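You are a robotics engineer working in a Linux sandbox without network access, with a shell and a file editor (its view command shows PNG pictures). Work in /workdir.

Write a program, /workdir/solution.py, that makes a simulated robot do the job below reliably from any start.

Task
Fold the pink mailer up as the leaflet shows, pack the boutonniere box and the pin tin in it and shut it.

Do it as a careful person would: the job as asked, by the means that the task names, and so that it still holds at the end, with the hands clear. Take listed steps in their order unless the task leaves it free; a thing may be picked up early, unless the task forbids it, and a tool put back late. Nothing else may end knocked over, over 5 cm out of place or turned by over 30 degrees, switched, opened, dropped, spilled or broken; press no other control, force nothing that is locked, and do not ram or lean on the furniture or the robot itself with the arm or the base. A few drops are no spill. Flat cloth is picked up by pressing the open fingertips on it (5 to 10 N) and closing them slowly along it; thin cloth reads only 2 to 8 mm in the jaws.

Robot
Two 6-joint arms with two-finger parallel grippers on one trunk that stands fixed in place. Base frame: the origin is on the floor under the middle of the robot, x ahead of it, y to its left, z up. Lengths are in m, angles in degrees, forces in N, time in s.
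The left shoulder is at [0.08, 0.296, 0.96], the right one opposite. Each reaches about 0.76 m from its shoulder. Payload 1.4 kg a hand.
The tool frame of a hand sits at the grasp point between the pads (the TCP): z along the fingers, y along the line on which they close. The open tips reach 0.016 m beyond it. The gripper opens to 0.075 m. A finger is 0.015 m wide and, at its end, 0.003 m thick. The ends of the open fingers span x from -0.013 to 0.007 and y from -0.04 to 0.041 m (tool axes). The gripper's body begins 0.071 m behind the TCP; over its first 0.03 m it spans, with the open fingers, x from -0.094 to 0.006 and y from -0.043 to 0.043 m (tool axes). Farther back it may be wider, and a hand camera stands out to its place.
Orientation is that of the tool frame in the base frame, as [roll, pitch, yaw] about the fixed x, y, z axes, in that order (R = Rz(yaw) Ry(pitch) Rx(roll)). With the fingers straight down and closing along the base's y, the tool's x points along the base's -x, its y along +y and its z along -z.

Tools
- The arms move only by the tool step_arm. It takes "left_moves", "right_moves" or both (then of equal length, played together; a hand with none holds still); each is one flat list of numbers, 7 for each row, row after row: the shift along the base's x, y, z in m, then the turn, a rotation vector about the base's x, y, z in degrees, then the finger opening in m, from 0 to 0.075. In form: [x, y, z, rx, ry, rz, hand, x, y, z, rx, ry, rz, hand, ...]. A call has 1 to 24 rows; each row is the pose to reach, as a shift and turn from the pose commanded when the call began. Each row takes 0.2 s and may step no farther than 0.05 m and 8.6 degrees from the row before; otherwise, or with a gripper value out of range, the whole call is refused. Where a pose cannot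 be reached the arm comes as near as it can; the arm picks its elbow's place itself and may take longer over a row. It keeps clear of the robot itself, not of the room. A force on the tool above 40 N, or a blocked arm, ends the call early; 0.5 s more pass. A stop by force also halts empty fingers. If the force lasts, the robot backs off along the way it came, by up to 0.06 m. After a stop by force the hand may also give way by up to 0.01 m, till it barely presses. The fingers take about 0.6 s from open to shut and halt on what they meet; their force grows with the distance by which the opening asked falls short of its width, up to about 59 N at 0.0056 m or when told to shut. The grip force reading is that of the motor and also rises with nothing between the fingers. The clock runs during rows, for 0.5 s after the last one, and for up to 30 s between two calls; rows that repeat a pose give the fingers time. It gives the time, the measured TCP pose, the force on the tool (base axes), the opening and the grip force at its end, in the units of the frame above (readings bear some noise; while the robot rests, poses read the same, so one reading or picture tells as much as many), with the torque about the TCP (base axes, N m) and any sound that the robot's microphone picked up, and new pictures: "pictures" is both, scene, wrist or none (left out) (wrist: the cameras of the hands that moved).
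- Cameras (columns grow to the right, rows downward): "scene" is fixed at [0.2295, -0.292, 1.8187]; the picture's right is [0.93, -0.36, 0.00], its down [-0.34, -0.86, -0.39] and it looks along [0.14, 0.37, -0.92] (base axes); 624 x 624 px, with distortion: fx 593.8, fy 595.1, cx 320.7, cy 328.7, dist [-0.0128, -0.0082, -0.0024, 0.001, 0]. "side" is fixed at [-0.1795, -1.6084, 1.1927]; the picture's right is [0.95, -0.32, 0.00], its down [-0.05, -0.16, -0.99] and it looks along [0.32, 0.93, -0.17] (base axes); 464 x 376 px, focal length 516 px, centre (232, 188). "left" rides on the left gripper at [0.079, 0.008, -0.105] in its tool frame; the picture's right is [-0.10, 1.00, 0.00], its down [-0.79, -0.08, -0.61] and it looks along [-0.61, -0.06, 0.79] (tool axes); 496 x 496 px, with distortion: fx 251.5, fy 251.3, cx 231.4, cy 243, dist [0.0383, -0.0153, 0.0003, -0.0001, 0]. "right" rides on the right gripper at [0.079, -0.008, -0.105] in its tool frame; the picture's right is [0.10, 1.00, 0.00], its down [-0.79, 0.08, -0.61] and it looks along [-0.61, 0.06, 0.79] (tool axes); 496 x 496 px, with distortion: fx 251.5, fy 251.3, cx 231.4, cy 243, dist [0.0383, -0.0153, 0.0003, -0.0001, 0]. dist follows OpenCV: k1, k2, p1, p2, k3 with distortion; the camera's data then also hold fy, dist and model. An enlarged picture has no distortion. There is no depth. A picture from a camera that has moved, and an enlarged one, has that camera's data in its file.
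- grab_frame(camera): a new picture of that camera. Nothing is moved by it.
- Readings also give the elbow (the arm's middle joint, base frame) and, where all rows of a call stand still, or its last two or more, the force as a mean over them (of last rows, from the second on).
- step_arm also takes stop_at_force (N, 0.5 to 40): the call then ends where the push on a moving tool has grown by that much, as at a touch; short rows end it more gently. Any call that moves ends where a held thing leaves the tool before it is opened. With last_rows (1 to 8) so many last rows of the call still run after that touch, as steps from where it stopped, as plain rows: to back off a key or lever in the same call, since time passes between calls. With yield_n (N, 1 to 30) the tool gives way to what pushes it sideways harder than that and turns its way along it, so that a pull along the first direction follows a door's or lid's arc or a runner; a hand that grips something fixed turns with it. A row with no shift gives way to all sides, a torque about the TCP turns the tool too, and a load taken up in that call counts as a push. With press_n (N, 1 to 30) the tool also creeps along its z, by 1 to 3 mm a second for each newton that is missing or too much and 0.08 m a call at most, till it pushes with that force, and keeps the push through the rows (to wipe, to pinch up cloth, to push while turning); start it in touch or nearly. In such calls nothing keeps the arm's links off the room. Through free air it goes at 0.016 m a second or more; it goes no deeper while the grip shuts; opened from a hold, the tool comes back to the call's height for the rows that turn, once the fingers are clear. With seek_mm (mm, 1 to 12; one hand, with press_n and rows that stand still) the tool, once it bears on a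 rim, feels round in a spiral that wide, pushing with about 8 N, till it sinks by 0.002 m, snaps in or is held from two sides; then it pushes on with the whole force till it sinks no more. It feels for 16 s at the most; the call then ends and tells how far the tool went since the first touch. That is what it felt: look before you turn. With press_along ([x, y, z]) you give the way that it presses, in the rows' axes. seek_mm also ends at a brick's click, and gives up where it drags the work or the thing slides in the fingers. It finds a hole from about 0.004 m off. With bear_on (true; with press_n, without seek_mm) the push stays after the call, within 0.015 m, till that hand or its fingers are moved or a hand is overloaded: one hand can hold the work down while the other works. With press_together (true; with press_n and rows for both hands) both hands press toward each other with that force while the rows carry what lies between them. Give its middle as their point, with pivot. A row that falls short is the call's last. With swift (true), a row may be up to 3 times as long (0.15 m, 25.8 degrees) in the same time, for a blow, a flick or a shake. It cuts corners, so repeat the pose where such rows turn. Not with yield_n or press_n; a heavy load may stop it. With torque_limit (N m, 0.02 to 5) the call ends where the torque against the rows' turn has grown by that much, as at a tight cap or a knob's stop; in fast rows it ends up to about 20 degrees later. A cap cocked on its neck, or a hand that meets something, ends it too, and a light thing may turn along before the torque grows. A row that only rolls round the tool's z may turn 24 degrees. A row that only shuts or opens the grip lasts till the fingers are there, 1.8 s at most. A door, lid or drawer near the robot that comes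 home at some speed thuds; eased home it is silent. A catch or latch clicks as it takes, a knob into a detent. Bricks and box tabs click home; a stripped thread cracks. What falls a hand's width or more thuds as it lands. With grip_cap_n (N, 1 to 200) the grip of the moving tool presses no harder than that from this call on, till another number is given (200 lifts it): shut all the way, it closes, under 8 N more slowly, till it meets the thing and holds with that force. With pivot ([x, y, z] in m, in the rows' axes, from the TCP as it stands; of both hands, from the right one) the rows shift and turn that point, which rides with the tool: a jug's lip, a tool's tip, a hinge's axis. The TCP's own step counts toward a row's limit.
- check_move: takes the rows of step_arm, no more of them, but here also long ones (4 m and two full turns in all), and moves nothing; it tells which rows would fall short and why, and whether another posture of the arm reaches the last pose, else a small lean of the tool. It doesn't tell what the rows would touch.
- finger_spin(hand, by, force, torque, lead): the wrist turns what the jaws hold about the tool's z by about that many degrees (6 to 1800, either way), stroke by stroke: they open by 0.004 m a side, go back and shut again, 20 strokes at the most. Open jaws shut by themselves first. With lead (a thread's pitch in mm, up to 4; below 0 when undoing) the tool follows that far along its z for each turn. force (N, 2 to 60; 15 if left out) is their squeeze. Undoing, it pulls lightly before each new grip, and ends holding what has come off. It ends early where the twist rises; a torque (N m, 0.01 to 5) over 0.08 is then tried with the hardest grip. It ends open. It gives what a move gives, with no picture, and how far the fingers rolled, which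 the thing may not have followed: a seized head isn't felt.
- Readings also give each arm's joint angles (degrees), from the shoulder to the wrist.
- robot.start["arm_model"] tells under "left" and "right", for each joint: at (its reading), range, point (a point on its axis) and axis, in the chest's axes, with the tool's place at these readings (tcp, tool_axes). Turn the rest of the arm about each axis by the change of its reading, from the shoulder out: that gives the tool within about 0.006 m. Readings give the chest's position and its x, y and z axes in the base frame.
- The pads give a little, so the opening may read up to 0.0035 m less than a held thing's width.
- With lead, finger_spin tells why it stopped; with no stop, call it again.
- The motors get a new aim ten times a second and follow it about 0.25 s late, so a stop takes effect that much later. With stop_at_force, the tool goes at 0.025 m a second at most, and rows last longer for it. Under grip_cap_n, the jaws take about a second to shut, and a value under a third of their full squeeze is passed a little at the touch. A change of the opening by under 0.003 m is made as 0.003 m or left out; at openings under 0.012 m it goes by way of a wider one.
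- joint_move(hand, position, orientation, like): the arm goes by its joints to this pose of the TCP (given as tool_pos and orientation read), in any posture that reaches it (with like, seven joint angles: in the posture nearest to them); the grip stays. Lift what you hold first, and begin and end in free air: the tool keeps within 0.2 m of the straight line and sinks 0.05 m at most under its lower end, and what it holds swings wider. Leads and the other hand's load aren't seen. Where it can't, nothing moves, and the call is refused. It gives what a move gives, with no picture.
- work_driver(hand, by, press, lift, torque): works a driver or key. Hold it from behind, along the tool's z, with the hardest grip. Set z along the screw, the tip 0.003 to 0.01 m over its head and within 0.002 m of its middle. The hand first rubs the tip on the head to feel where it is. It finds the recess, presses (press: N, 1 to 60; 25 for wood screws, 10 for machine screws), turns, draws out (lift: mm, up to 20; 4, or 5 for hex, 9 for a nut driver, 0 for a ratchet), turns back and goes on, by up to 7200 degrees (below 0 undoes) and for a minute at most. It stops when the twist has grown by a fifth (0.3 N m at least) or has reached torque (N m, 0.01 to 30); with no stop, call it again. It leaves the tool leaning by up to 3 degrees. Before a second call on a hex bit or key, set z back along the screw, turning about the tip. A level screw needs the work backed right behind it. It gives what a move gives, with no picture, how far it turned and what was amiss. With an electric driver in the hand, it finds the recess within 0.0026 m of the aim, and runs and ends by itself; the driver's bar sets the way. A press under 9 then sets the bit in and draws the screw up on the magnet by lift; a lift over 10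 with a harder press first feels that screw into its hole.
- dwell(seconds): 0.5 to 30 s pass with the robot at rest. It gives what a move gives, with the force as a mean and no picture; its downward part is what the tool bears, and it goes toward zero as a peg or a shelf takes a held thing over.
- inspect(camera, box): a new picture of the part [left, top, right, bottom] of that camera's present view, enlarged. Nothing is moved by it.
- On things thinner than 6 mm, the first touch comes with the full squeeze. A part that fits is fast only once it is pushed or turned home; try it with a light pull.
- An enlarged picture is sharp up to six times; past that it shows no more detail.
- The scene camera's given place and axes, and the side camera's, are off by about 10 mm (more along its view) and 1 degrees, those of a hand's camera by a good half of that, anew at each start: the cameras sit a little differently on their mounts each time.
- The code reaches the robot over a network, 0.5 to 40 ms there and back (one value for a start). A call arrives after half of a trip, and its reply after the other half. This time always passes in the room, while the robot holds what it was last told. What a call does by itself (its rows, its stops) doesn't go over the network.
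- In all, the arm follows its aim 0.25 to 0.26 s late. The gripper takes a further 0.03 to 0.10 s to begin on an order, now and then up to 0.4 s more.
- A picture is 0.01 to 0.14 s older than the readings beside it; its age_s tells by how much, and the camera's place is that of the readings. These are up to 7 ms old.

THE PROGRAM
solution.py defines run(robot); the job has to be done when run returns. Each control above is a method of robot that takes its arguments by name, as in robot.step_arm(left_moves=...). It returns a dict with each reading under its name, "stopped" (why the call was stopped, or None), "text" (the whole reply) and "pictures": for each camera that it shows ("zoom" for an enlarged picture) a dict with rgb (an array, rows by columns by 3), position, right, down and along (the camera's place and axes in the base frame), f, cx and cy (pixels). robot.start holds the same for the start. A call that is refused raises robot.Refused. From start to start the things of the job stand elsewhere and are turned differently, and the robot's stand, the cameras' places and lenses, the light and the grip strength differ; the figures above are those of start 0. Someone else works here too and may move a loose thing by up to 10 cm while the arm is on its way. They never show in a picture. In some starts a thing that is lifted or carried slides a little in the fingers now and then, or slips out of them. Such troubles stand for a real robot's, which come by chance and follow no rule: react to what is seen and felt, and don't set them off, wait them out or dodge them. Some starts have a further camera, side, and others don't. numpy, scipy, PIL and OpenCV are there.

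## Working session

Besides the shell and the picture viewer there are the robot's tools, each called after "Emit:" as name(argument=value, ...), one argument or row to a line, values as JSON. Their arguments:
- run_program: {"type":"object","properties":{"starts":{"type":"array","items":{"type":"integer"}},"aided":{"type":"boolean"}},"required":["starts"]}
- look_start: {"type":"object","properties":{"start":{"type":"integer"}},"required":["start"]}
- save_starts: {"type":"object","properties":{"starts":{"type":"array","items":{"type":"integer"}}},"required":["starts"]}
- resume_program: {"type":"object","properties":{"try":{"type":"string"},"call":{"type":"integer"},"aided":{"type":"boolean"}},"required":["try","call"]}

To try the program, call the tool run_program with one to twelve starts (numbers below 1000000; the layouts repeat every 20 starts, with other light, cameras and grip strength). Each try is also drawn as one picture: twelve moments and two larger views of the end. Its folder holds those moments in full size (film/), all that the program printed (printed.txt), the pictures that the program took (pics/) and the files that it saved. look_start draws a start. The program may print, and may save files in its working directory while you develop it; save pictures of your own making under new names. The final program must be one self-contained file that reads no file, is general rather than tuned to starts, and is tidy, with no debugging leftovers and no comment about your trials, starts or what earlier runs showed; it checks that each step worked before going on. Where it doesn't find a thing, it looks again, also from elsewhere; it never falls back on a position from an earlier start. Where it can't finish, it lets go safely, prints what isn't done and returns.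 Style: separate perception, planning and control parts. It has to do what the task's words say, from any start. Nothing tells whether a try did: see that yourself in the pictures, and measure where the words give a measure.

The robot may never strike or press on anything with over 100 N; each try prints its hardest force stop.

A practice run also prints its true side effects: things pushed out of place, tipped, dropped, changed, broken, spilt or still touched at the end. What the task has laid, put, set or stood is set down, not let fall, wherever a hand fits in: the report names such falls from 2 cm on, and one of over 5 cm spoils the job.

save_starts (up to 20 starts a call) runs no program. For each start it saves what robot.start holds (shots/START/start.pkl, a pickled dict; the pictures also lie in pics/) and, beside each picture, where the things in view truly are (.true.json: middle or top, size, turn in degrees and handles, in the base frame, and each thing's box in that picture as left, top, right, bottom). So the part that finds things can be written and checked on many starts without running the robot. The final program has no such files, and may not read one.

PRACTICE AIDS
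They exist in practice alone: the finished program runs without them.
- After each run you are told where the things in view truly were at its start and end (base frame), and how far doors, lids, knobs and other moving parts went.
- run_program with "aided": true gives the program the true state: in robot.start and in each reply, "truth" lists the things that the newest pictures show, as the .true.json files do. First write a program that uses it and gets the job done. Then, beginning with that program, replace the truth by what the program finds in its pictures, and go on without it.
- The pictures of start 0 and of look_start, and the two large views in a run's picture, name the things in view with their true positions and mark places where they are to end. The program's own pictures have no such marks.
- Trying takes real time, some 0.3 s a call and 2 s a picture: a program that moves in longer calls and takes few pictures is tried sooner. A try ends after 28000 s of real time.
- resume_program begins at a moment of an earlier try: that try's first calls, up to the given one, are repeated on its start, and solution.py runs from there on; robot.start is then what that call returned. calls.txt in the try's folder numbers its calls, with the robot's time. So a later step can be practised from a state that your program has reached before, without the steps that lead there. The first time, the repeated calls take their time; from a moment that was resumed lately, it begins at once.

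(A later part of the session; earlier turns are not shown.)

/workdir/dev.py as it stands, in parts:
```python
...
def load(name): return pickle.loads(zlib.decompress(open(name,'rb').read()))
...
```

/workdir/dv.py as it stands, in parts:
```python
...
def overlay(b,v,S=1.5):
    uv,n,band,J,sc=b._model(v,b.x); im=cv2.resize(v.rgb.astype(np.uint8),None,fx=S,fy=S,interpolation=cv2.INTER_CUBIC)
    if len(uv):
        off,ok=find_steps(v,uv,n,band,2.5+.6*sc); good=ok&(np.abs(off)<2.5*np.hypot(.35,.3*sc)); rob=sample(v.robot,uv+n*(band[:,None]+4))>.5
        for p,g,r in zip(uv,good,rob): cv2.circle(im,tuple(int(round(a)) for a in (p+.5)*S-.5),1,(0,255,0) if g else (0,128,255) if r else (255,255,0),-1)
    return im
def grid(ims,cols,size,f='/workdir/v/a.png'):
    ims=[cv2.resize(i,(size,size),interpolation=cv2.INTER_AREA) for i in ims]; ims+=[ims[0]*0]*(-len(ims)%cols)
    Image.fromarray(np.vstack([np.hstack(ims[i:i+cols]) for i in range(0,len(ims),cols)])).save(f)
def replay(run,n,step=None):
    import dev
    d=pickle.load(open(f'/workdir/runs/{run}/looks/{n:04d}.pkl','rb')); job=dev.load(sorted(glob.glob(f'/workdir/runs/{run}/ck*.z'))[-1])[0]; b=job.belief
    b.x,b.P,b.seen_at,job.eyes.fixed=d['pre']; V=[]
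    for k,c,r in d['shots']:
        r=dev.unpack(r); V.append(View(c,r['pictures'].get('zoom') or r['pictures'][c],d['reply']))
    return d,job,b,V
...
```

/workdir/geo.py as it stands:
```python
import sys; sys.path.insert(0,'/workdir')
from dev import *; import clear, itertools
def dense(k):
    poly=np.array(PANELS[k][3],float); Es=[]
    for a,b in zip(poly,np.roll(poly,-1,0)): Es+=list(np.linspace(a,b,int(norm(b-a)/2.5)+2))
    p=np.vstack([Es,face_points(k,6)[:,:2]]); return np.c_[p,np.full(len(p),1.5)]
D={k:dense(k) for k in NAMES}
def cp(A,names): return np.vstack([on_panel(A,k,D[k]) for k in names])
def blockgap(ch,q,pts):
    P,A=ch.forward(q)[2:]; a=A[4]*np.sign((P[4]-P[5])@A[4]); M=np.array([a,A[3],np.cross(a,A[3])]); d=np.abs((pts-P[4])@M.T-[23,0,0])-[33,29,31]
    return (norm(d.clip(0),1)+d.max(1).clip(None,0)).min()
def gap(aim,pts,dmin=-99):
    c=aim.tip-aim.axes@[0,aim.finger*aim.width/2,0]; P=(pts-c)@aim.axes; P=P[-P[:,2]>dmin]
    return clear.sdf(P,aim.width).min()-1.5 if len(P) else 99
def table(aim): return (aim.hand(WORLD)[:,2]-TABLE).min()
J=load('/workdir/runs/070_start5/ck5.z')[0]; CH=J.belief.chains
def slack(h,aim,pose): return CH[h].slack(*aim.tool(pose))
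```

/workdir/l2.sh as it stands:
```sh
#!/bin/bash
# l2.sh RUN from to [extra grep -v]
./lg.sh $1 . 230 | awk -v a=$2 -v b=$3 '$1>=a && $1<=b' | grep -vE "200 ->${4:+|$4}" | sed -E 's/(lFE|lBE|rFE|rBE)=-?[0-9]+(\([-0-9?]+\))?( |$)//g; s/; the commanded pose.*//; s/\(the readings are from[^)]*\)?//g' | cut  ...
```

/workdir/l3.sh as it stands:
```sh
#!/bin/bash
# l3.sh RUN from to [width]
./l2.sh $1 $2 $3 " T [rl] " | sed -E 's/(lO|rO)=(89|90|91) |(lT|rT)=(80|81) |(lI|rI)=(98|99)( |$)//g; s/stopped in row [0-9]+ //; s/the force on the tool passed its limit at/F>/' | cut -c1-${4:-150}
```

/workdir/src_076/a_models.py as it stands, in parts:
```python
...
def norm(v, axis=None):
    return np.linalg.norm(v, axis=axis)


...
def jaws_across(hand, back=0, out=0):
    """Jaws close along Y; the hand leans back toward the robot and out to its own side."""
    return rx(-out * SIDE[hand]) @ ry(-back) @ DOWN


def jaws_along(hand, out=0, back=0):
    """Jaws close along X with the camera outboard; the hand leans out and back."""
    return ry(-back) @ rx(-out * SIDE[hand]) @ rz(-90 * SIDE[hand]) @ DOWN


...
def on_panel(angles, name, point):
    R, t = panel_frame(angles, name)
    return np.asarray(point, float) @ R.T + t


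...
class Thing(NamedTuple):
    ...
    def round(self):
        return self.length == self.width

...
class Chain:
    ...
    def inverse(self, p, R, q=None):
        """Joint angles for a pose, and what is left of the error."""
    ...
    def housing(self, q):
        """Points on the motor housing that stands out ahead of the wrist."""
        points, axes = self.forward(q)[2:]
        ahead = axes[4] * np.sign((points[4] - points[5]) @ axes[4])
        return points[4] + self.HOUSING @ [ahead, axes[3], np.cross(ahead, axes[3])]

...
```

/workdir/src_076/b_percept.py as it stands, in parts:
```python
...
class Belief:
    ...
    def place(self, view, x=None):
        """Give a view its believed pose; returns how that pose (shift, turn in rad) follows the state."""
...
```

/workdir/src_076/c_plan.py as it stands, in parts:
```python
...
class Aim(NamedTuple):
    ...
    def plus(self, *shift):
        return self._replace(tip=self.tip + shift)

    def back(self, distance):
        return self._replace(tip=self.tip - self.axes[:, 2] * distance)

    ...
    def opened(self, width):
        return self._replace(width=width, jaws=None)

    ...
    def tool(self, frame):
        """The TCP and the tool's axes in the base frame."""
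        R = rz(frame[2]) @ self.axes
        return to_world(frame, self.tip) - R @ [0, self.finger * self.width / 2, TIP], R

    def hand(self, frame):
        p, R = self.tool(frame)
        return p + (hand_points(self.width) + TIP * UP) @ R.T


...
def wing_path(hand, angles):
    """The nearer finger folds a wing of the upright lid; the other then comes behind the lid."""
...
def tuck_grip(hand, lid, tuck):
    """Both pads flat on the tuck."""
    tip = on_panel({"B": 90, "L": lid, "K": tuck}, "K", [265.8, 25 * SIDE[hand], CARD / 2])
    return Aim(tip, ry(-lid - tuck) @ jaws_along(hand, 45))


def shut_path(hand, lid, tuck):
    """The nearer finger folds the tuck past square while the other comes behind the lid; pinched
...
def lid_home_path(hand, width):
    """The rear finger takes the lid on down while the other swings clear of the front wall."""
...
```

View /workdir/v/a.png

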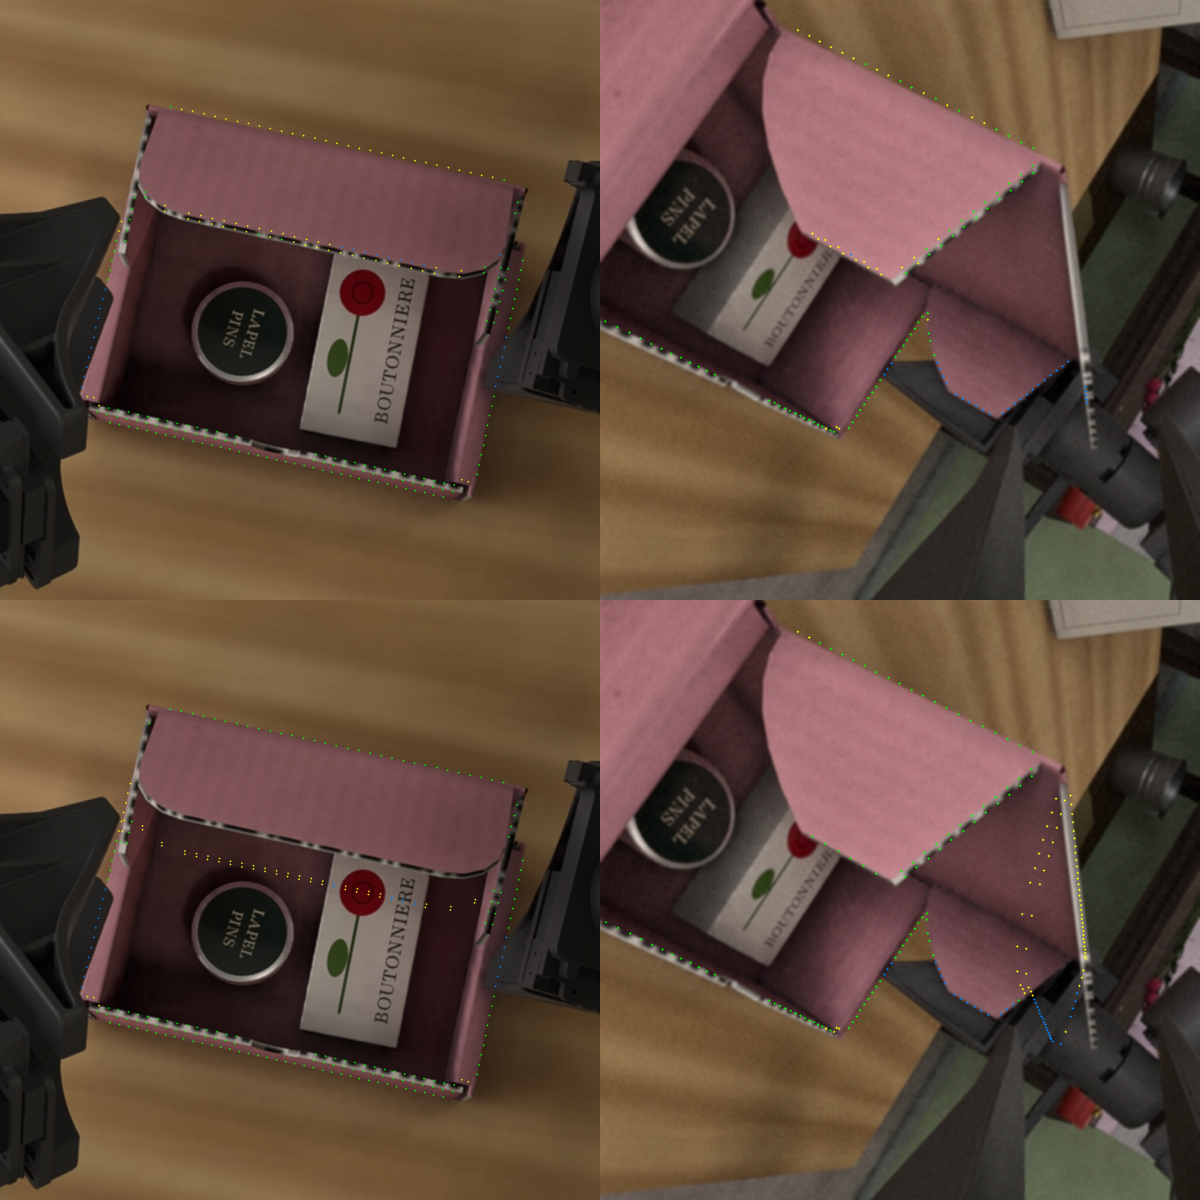

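```bash
cd /workdir; grep -E "NOTE.*(swing|crease_tuck)" runs/076_start{20,24,31,23}/log.txt | cut -c6-200 | head -12; cat > t_s.py <<'EOF'
from geo import *
h=LEFT
ch=CH[h]; print(ch.limits.tolist())
for pose in (vec(425,-10,0),vec(445,-10,-5),vec(410,20,5)):
    print(pose)
    g=tuck_grip(h,0,0).opened(50)
    for nm,aims in (('grip',[g.back(70).plus(0,60,0),g.back(70),g]+[tuck_grip(h,-12*u,92*u) for u in (.3,.6,1)]+[tuck_grip(h,0,55).opened(40).back(70)]),
                    ('swing',[shut_path(h,0,53)(0).plus(0,0,z) for z in (55,35,20)]+[shut_path(h,0,53)(u) for u in range(11)]),
                    ('home',[lid_home_path(h,20)(a) for a in (70,74,78,90)])):
        print('  ',nm,[int(slack(h,a,pose)) for a in aims])
a=shut_path(h,0,53)(0); print(a.tip,a.width,ch.inverse(*a.plus(0,0,55).tool(vec(425,-10,0)))[0], ch.inverse(*g.back(70).plus(0,60,0).tool(vec(425,-10,0)))[0])
print(tuck_grip(h,0,55).opened(40).back(70).tip, tuck_grip(h,0,55).axes.round(2), a.axes.round(2))
EOF
python3 t_s.py
```

```text
076_start20/log.txt:[1029 t1476] NOTE  (row 5: joint 4 at its end (1 is at the shoulder);  0.008 m and 1.0 degrees) shut>crease_tuck
076_start20/log.txt:[1062 t1529] NOTE  (row 8: the arm can't take that pose from this posture;  0.01 m and 4.0 degrees) shut>swing
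076_start20/log.txt:[1063 t1530] NOTE  (row 2: joint 4 at its end (1 is at the shoulder);  0.005 m and 2.0 degrees) shut>swing
076_start24/log.txt:[1052 t1506] NOTE  (row 8: the arm can't take that pose from this posture;  0.004 m and 2.0 degrees) shut>swing
076_start31/log.txt:[1017 t1443] NOTE  (row 5: joint 4 at its end (1 is at the shoulder);  0.014 m and 2.0 degrees) shut>crease_tuck
076_start31/log.txt:[1035 t1476] NOTE  (row 8: the arm can't take that pose from this posture;  0.01 m and 5.0 degrees) shut>swing
076_start31/log.txt:[1036 t1477] NOTE  (row 3: joint 4 at its end (1 is at the shoulder);  0.012 m and 2.0 degrees) shut>swing
076_start23/log.txt:[1018 t1438] NOTE  (row 5: joint 4 at its end (1 is at the shoulder);  0.007 m and 1.0 degrees) shut>crease_tuck
076_start23/log.txt:[1033 t1468] NOTE  (row 8: joint 4 at its end (1 is at the shoulder);  0.005 m and 3.0 degrees) shut>swing
[[-148.0, 173.0], [-88.0, 118.0], [2.0, 175.0], [-88.0, 88.0], [2.0, 178.0], [-118.0, 118.0]]
[425. -10.   0.]
   grip [24, 35, 50, 115, 96, 21, 58]
   swing [0, 8, 15, 24, 43, 60, 62, 63, 83, 116, 97, 76, 65, 63]
   home [66, 87, 109, 110]
[445. -10.  -5.]
   grip [-71, -11, 17, 102, 91, 28, 69]
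   swing [-35, -29, -24, -17, 11, 28, 31, 30, 52, 107, 108, 84, 71, 70]
   home [73, 98, 101, 101]
[410.  20.   5.]
   grip [36, 51, 82, 120, 80, 11, 45]
   swing [32, 43, 50, 59, 79, 90, 93, 93, 99, 116, 81, 61, 51, 50]
   home [52, 71, 98, 95]
[ 25.8  -5.  204.9] 53.53344552744995 [ 26.3  56.4  21.8  84.   47.3 -53.4] [ 10.4  33.8  60.   76.   45.9 -75.4]
[-12.   74.5 224.8] [[ 0.6  0.6  0.6]
 [ 0.7  0.  -0.7]
 [-0.4  0.8 -0.4]] [[-0.1  1.  -0.1]
 [ 0.7  0.  -0.7]
 [-0.7 -0.1 -0.7]]
```

```bash
cd /workdir; cat > t_s2.py <<'EOF'
from geo import *
J=load('/workdir/runs/076_start20/ck12.z')[0]; P=J.planner
def marg(h,a,pose):
    p,R=a.tool(pose); ch=CH[h]; q=ch.inverse(p,R)[0]; pts=np.vstack([a.hand(pose),ch.housing(q)])
    trunk=norm(np.c_[pts[:,0]-150,np.abs(pts[:,2]-850)-22].clip(0),1).min()
    return min(ch.slack(p,R,q),trunk-26)
h=LEFT; g=tuck_grip(h,0,0).opened(50); A={'B':90,'L':0,'F':90}
sets={'grip':[(h,a) for a in [g.back(70).plus(0,60,0),g.back(70),g]+[tuck_grip(h,-12*u,92*u) for u in (.3,.6,1)]+[tuck_grip(h,0,55).opened(40).back(70)]],
 'swing':[(h,a) for a in [shut_path(h,0,53)(0).plus(0,0,z) for z in (55,20)]+[shut_path(h,0,53)(u) for u in range(0,11,2)]+[lid_home_path(h,20)(a) for a in (70,78,90)]],
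 'top':[(k,Aim(vec(-5,87*s,68),jaws_across(k,5,28)).back(d)) for k,s in SIDE.items() for d in (0,35)],
 'wingL':[(LEFT,wing_path(LEFT,A)(a)) for a in (0,60,120,157)]+[(LEFT,wing_path(LEFT,A)(0).plus(16,45,20))],
 'wingR':[(RIGHT,wing_path(RIGHT,A)(a)) for a in (0,60,120,157)]+[(RIGHT,wing_path(RIGHT,A)(0).plus(16,-45,20))],
 'front':[(k,Aim(on_panel(A,'F',[-97,30*s,1.5]),jaws_along(k,35),30).plus(0,0,z)) for k,s in SIDE.items() for z in (0,50)],
 'pack':[(t.packer,Aim(vec(*t.berth,15+z),jaws_across(t.packer,35),50)) for t in (BOX,TIN) for z in (0,80)]}
print(list(sets))
for x in (370,390,410,430):
  for y,t in ((-10,0),(-10,6),(15,0),(15,6),(40,0),(40,6)):
    print((x,y,t),[int(min(marg(k,a,vec(x,y,t)) for k,a in v)) for v in sets.values()])
EOF
python3 t_s2.py
```

```text
['grip', 'swing', 'top', 'wingL', 'wingR', 'front', 'pack']
(370, -10, 0) [8, 29, 74, 59, 54, 90, 23]
(370, -10, 6) [8, 21, 59, 60, 33, 86, 20]
(370, 15, 0) [2, 29, 74, 51, 60, 89, 23]
(370, 15, 6) [2, 21, 59, 60, 45, 85, 20]
(370, 40, 0) [-6, 28, 74, 37, 60, 83, 23]
(370, 40, 6) [-10, 21, 59, 54, 57, 78, 20]
(390, -10, 0) [12, 28, 94, 59, 53, 99, 43]
(390, -10, 6) [12, 33, 79, 60, 25, 101, 39]
(390, 15, 0) [7, 34, 94, 50, 60, 98, 43]
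(390, 15, 6) [7, 33, 79, 60, 37, 93, 39]
(390, 40, 0) [3, 34, 94, 37, 60, 92, 43]
(390, 40, 6) [1, 33, 79, 55, 48, 87, 39]
(410, -10, 0) [17, 11, 110, 57, 47, 109, 62]
(410, -10, 6) [17, 28, 98, 60, 15, 110, 58]
(410, 15, 0) [13, 17, 109, 44, 59, 108, 62]
(410, 15, 6) [12, 34, 99, 60, 27, 103, 58]
(410, 40, 0) [9, 22, 106, 31, 60, 102, 62]
(410, 40, 6) [7, 39, 99, 56, 38, 97, 58]
(430, -10, 0) [21, -3, 104, 49, 39, 117, 82]
(430, -10, 6) [21, 11, 92, 60, 2, 112, 78]
(430, 15, 0) [15, 1, 104, 36, 51, 116, 82]
(430, 15, 6) [17, 17, 94, 60, 14, 112, 78]
(430, 40, 0) [7, 5, 101, 23, 60, 112, 82]
(430, 40, 6) [13, 22, 95, 53, 20, 106, 78]
```

```bash
cd /workdir; cat > t_o.py <<'EOF'
from dv import *
import sys
ims=[]
for a in sys.argv[3:]:
    r,n=a.split(':'); d,job,b,V=replay(r,int(n)); b.x,b.P=d['post']
    if sys.argv[2]=='t':
        for k,x in d['A'].items():
            if k in d['seen']: b.x[3+HINGES.index(k)]=x
    for v in V[:2]: b.place(v); ims.append(overlay(b,v))
c=int(sys.argv[1]); grid(ims,c,min(600,1400//c))
EOF
python3 t_o.py 2 p 076_start31:854 076_start23:834; ./l3.sh 076_start31 854 854 200;  ./l3.sh 076_start23 834 834 200
```

```text
854 look second_side>side_wall>check_roll sl [73,51] [67,49] [68,48] [72,50] [78,57] [432 -15 -5] d[-11 -6 -0] F=88 B=88 K=6(-0?) lT=78(80?) lI=111(99!) lW=-3(-7?) 
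834 look second_side>side_wall>check_roll sl [61,49] [79,33] [75,34] [75,34] [86,42] [435 -2 -2] d[-3 4 0] F=88 B=88 K=7(0?!) lW=-4(-6?) rI=
```

View /workdir/v/a.png

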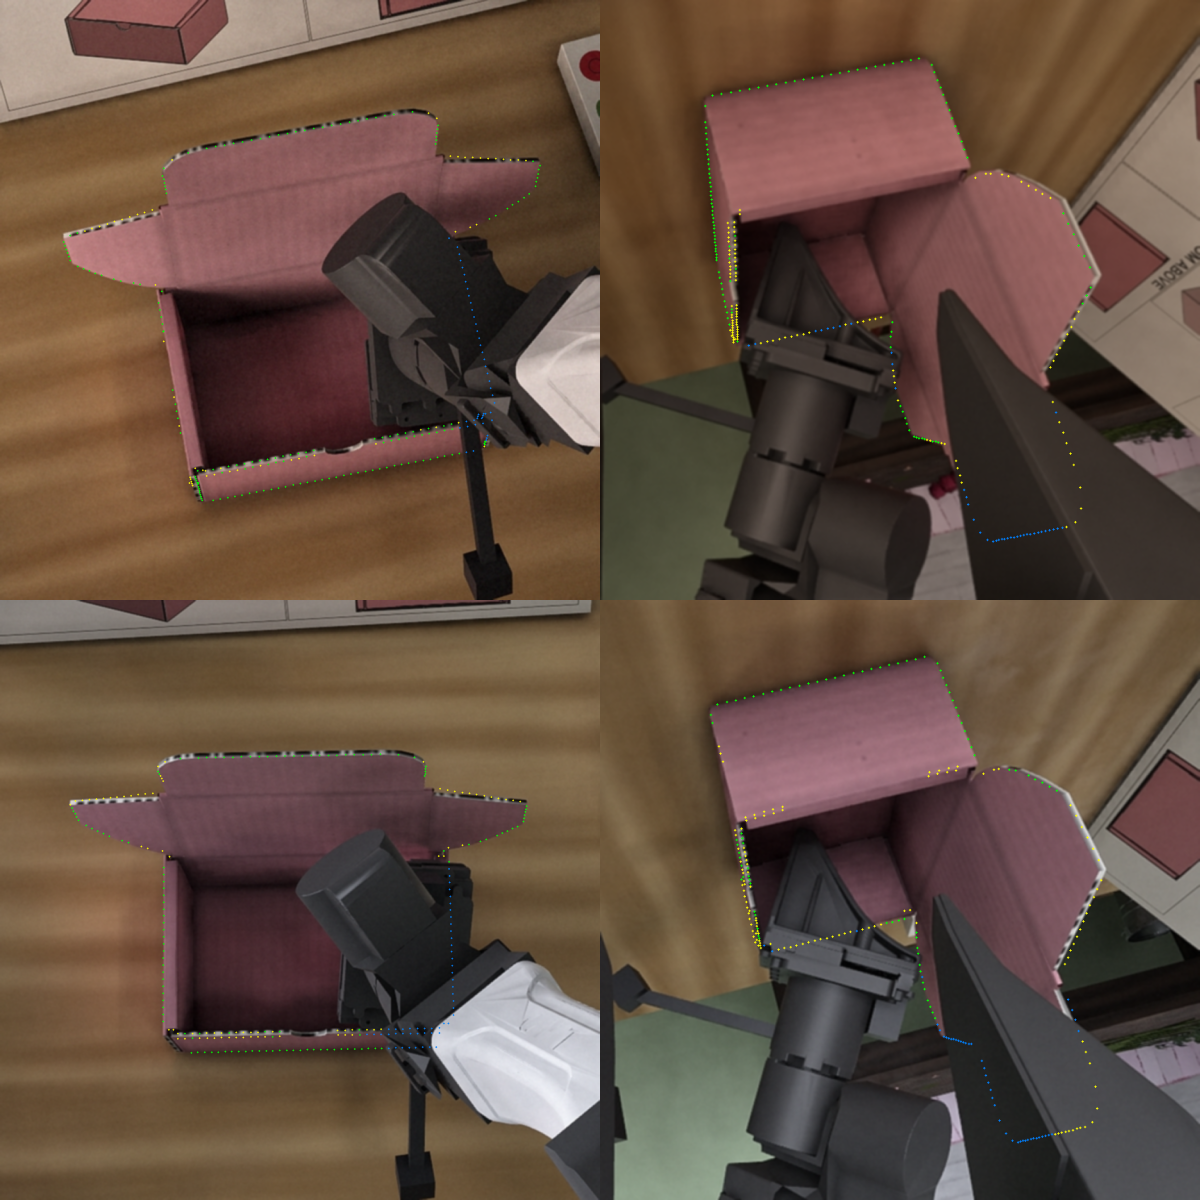

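```bash
cd /workdir; ls; wc -l src/*; cat solution.py; cat wrap.py
```

```text
__pycache__
a1.txt
a2.txt
a3.txt
a4.txt
angles.pkl
build.py
cal14.pkl
cal3.pkl
calfit.py
calfit2.py
clear.py
dev.py
dv.py
e1.py
ed.py
exp.py
fit14.pkl
fit3.pkl
geo.py
gr.py
h2.py
l2.sh
l3.sh
last.sh
lay.py
lg.sh
lib.py
mk
mk.sh
mock.py
model.py
mont.py
ops.py
p1.py
p2.py
p3.py
p4.py
p5.py
p6.py
p7.py
p8.py
pics
rect.py
remap.py
runs
search.py
shots
snap.py
solution.py
src
src_069
src_070
src_073
src_076
start0
t.py
t2.py
t3.py
t_a2.py
t_arr.py
t_be.py
t_bl.py
t_bl2.py
t_blk.py
t_box.py
t_f.py
t_fore.py
t_fore2.py
t_hold.py
t_hold2.py
t_k.py
t_o.py
t_r.py
t_reach.py
t_s.py
t_s2.py
t_tin.py
t_v.py
t_w.py
t_w2.py
t_w3.py
t_w4.py
t_w5.py
tips.py
top.py
v
vis0.py
wrap.py
      0 src/__pycache__
    288 src/a_models.py
    679 src/b_percept.py
    489 src/c_plan.py
    218 src/d_control.py
    851 src/e_job.py
   2525 total
import sys
sys.path.insert(0,'/workdir')
import dev
def run(robot):
    dev.PEEK='latch'
    dev.trace('roll')
    dev.run(robot)
import sys
sys.path.insert(0,'/workdir')
import dev
def run(robot):
    dev.run(robot)wc: src/__pycache__: Is a directory
```

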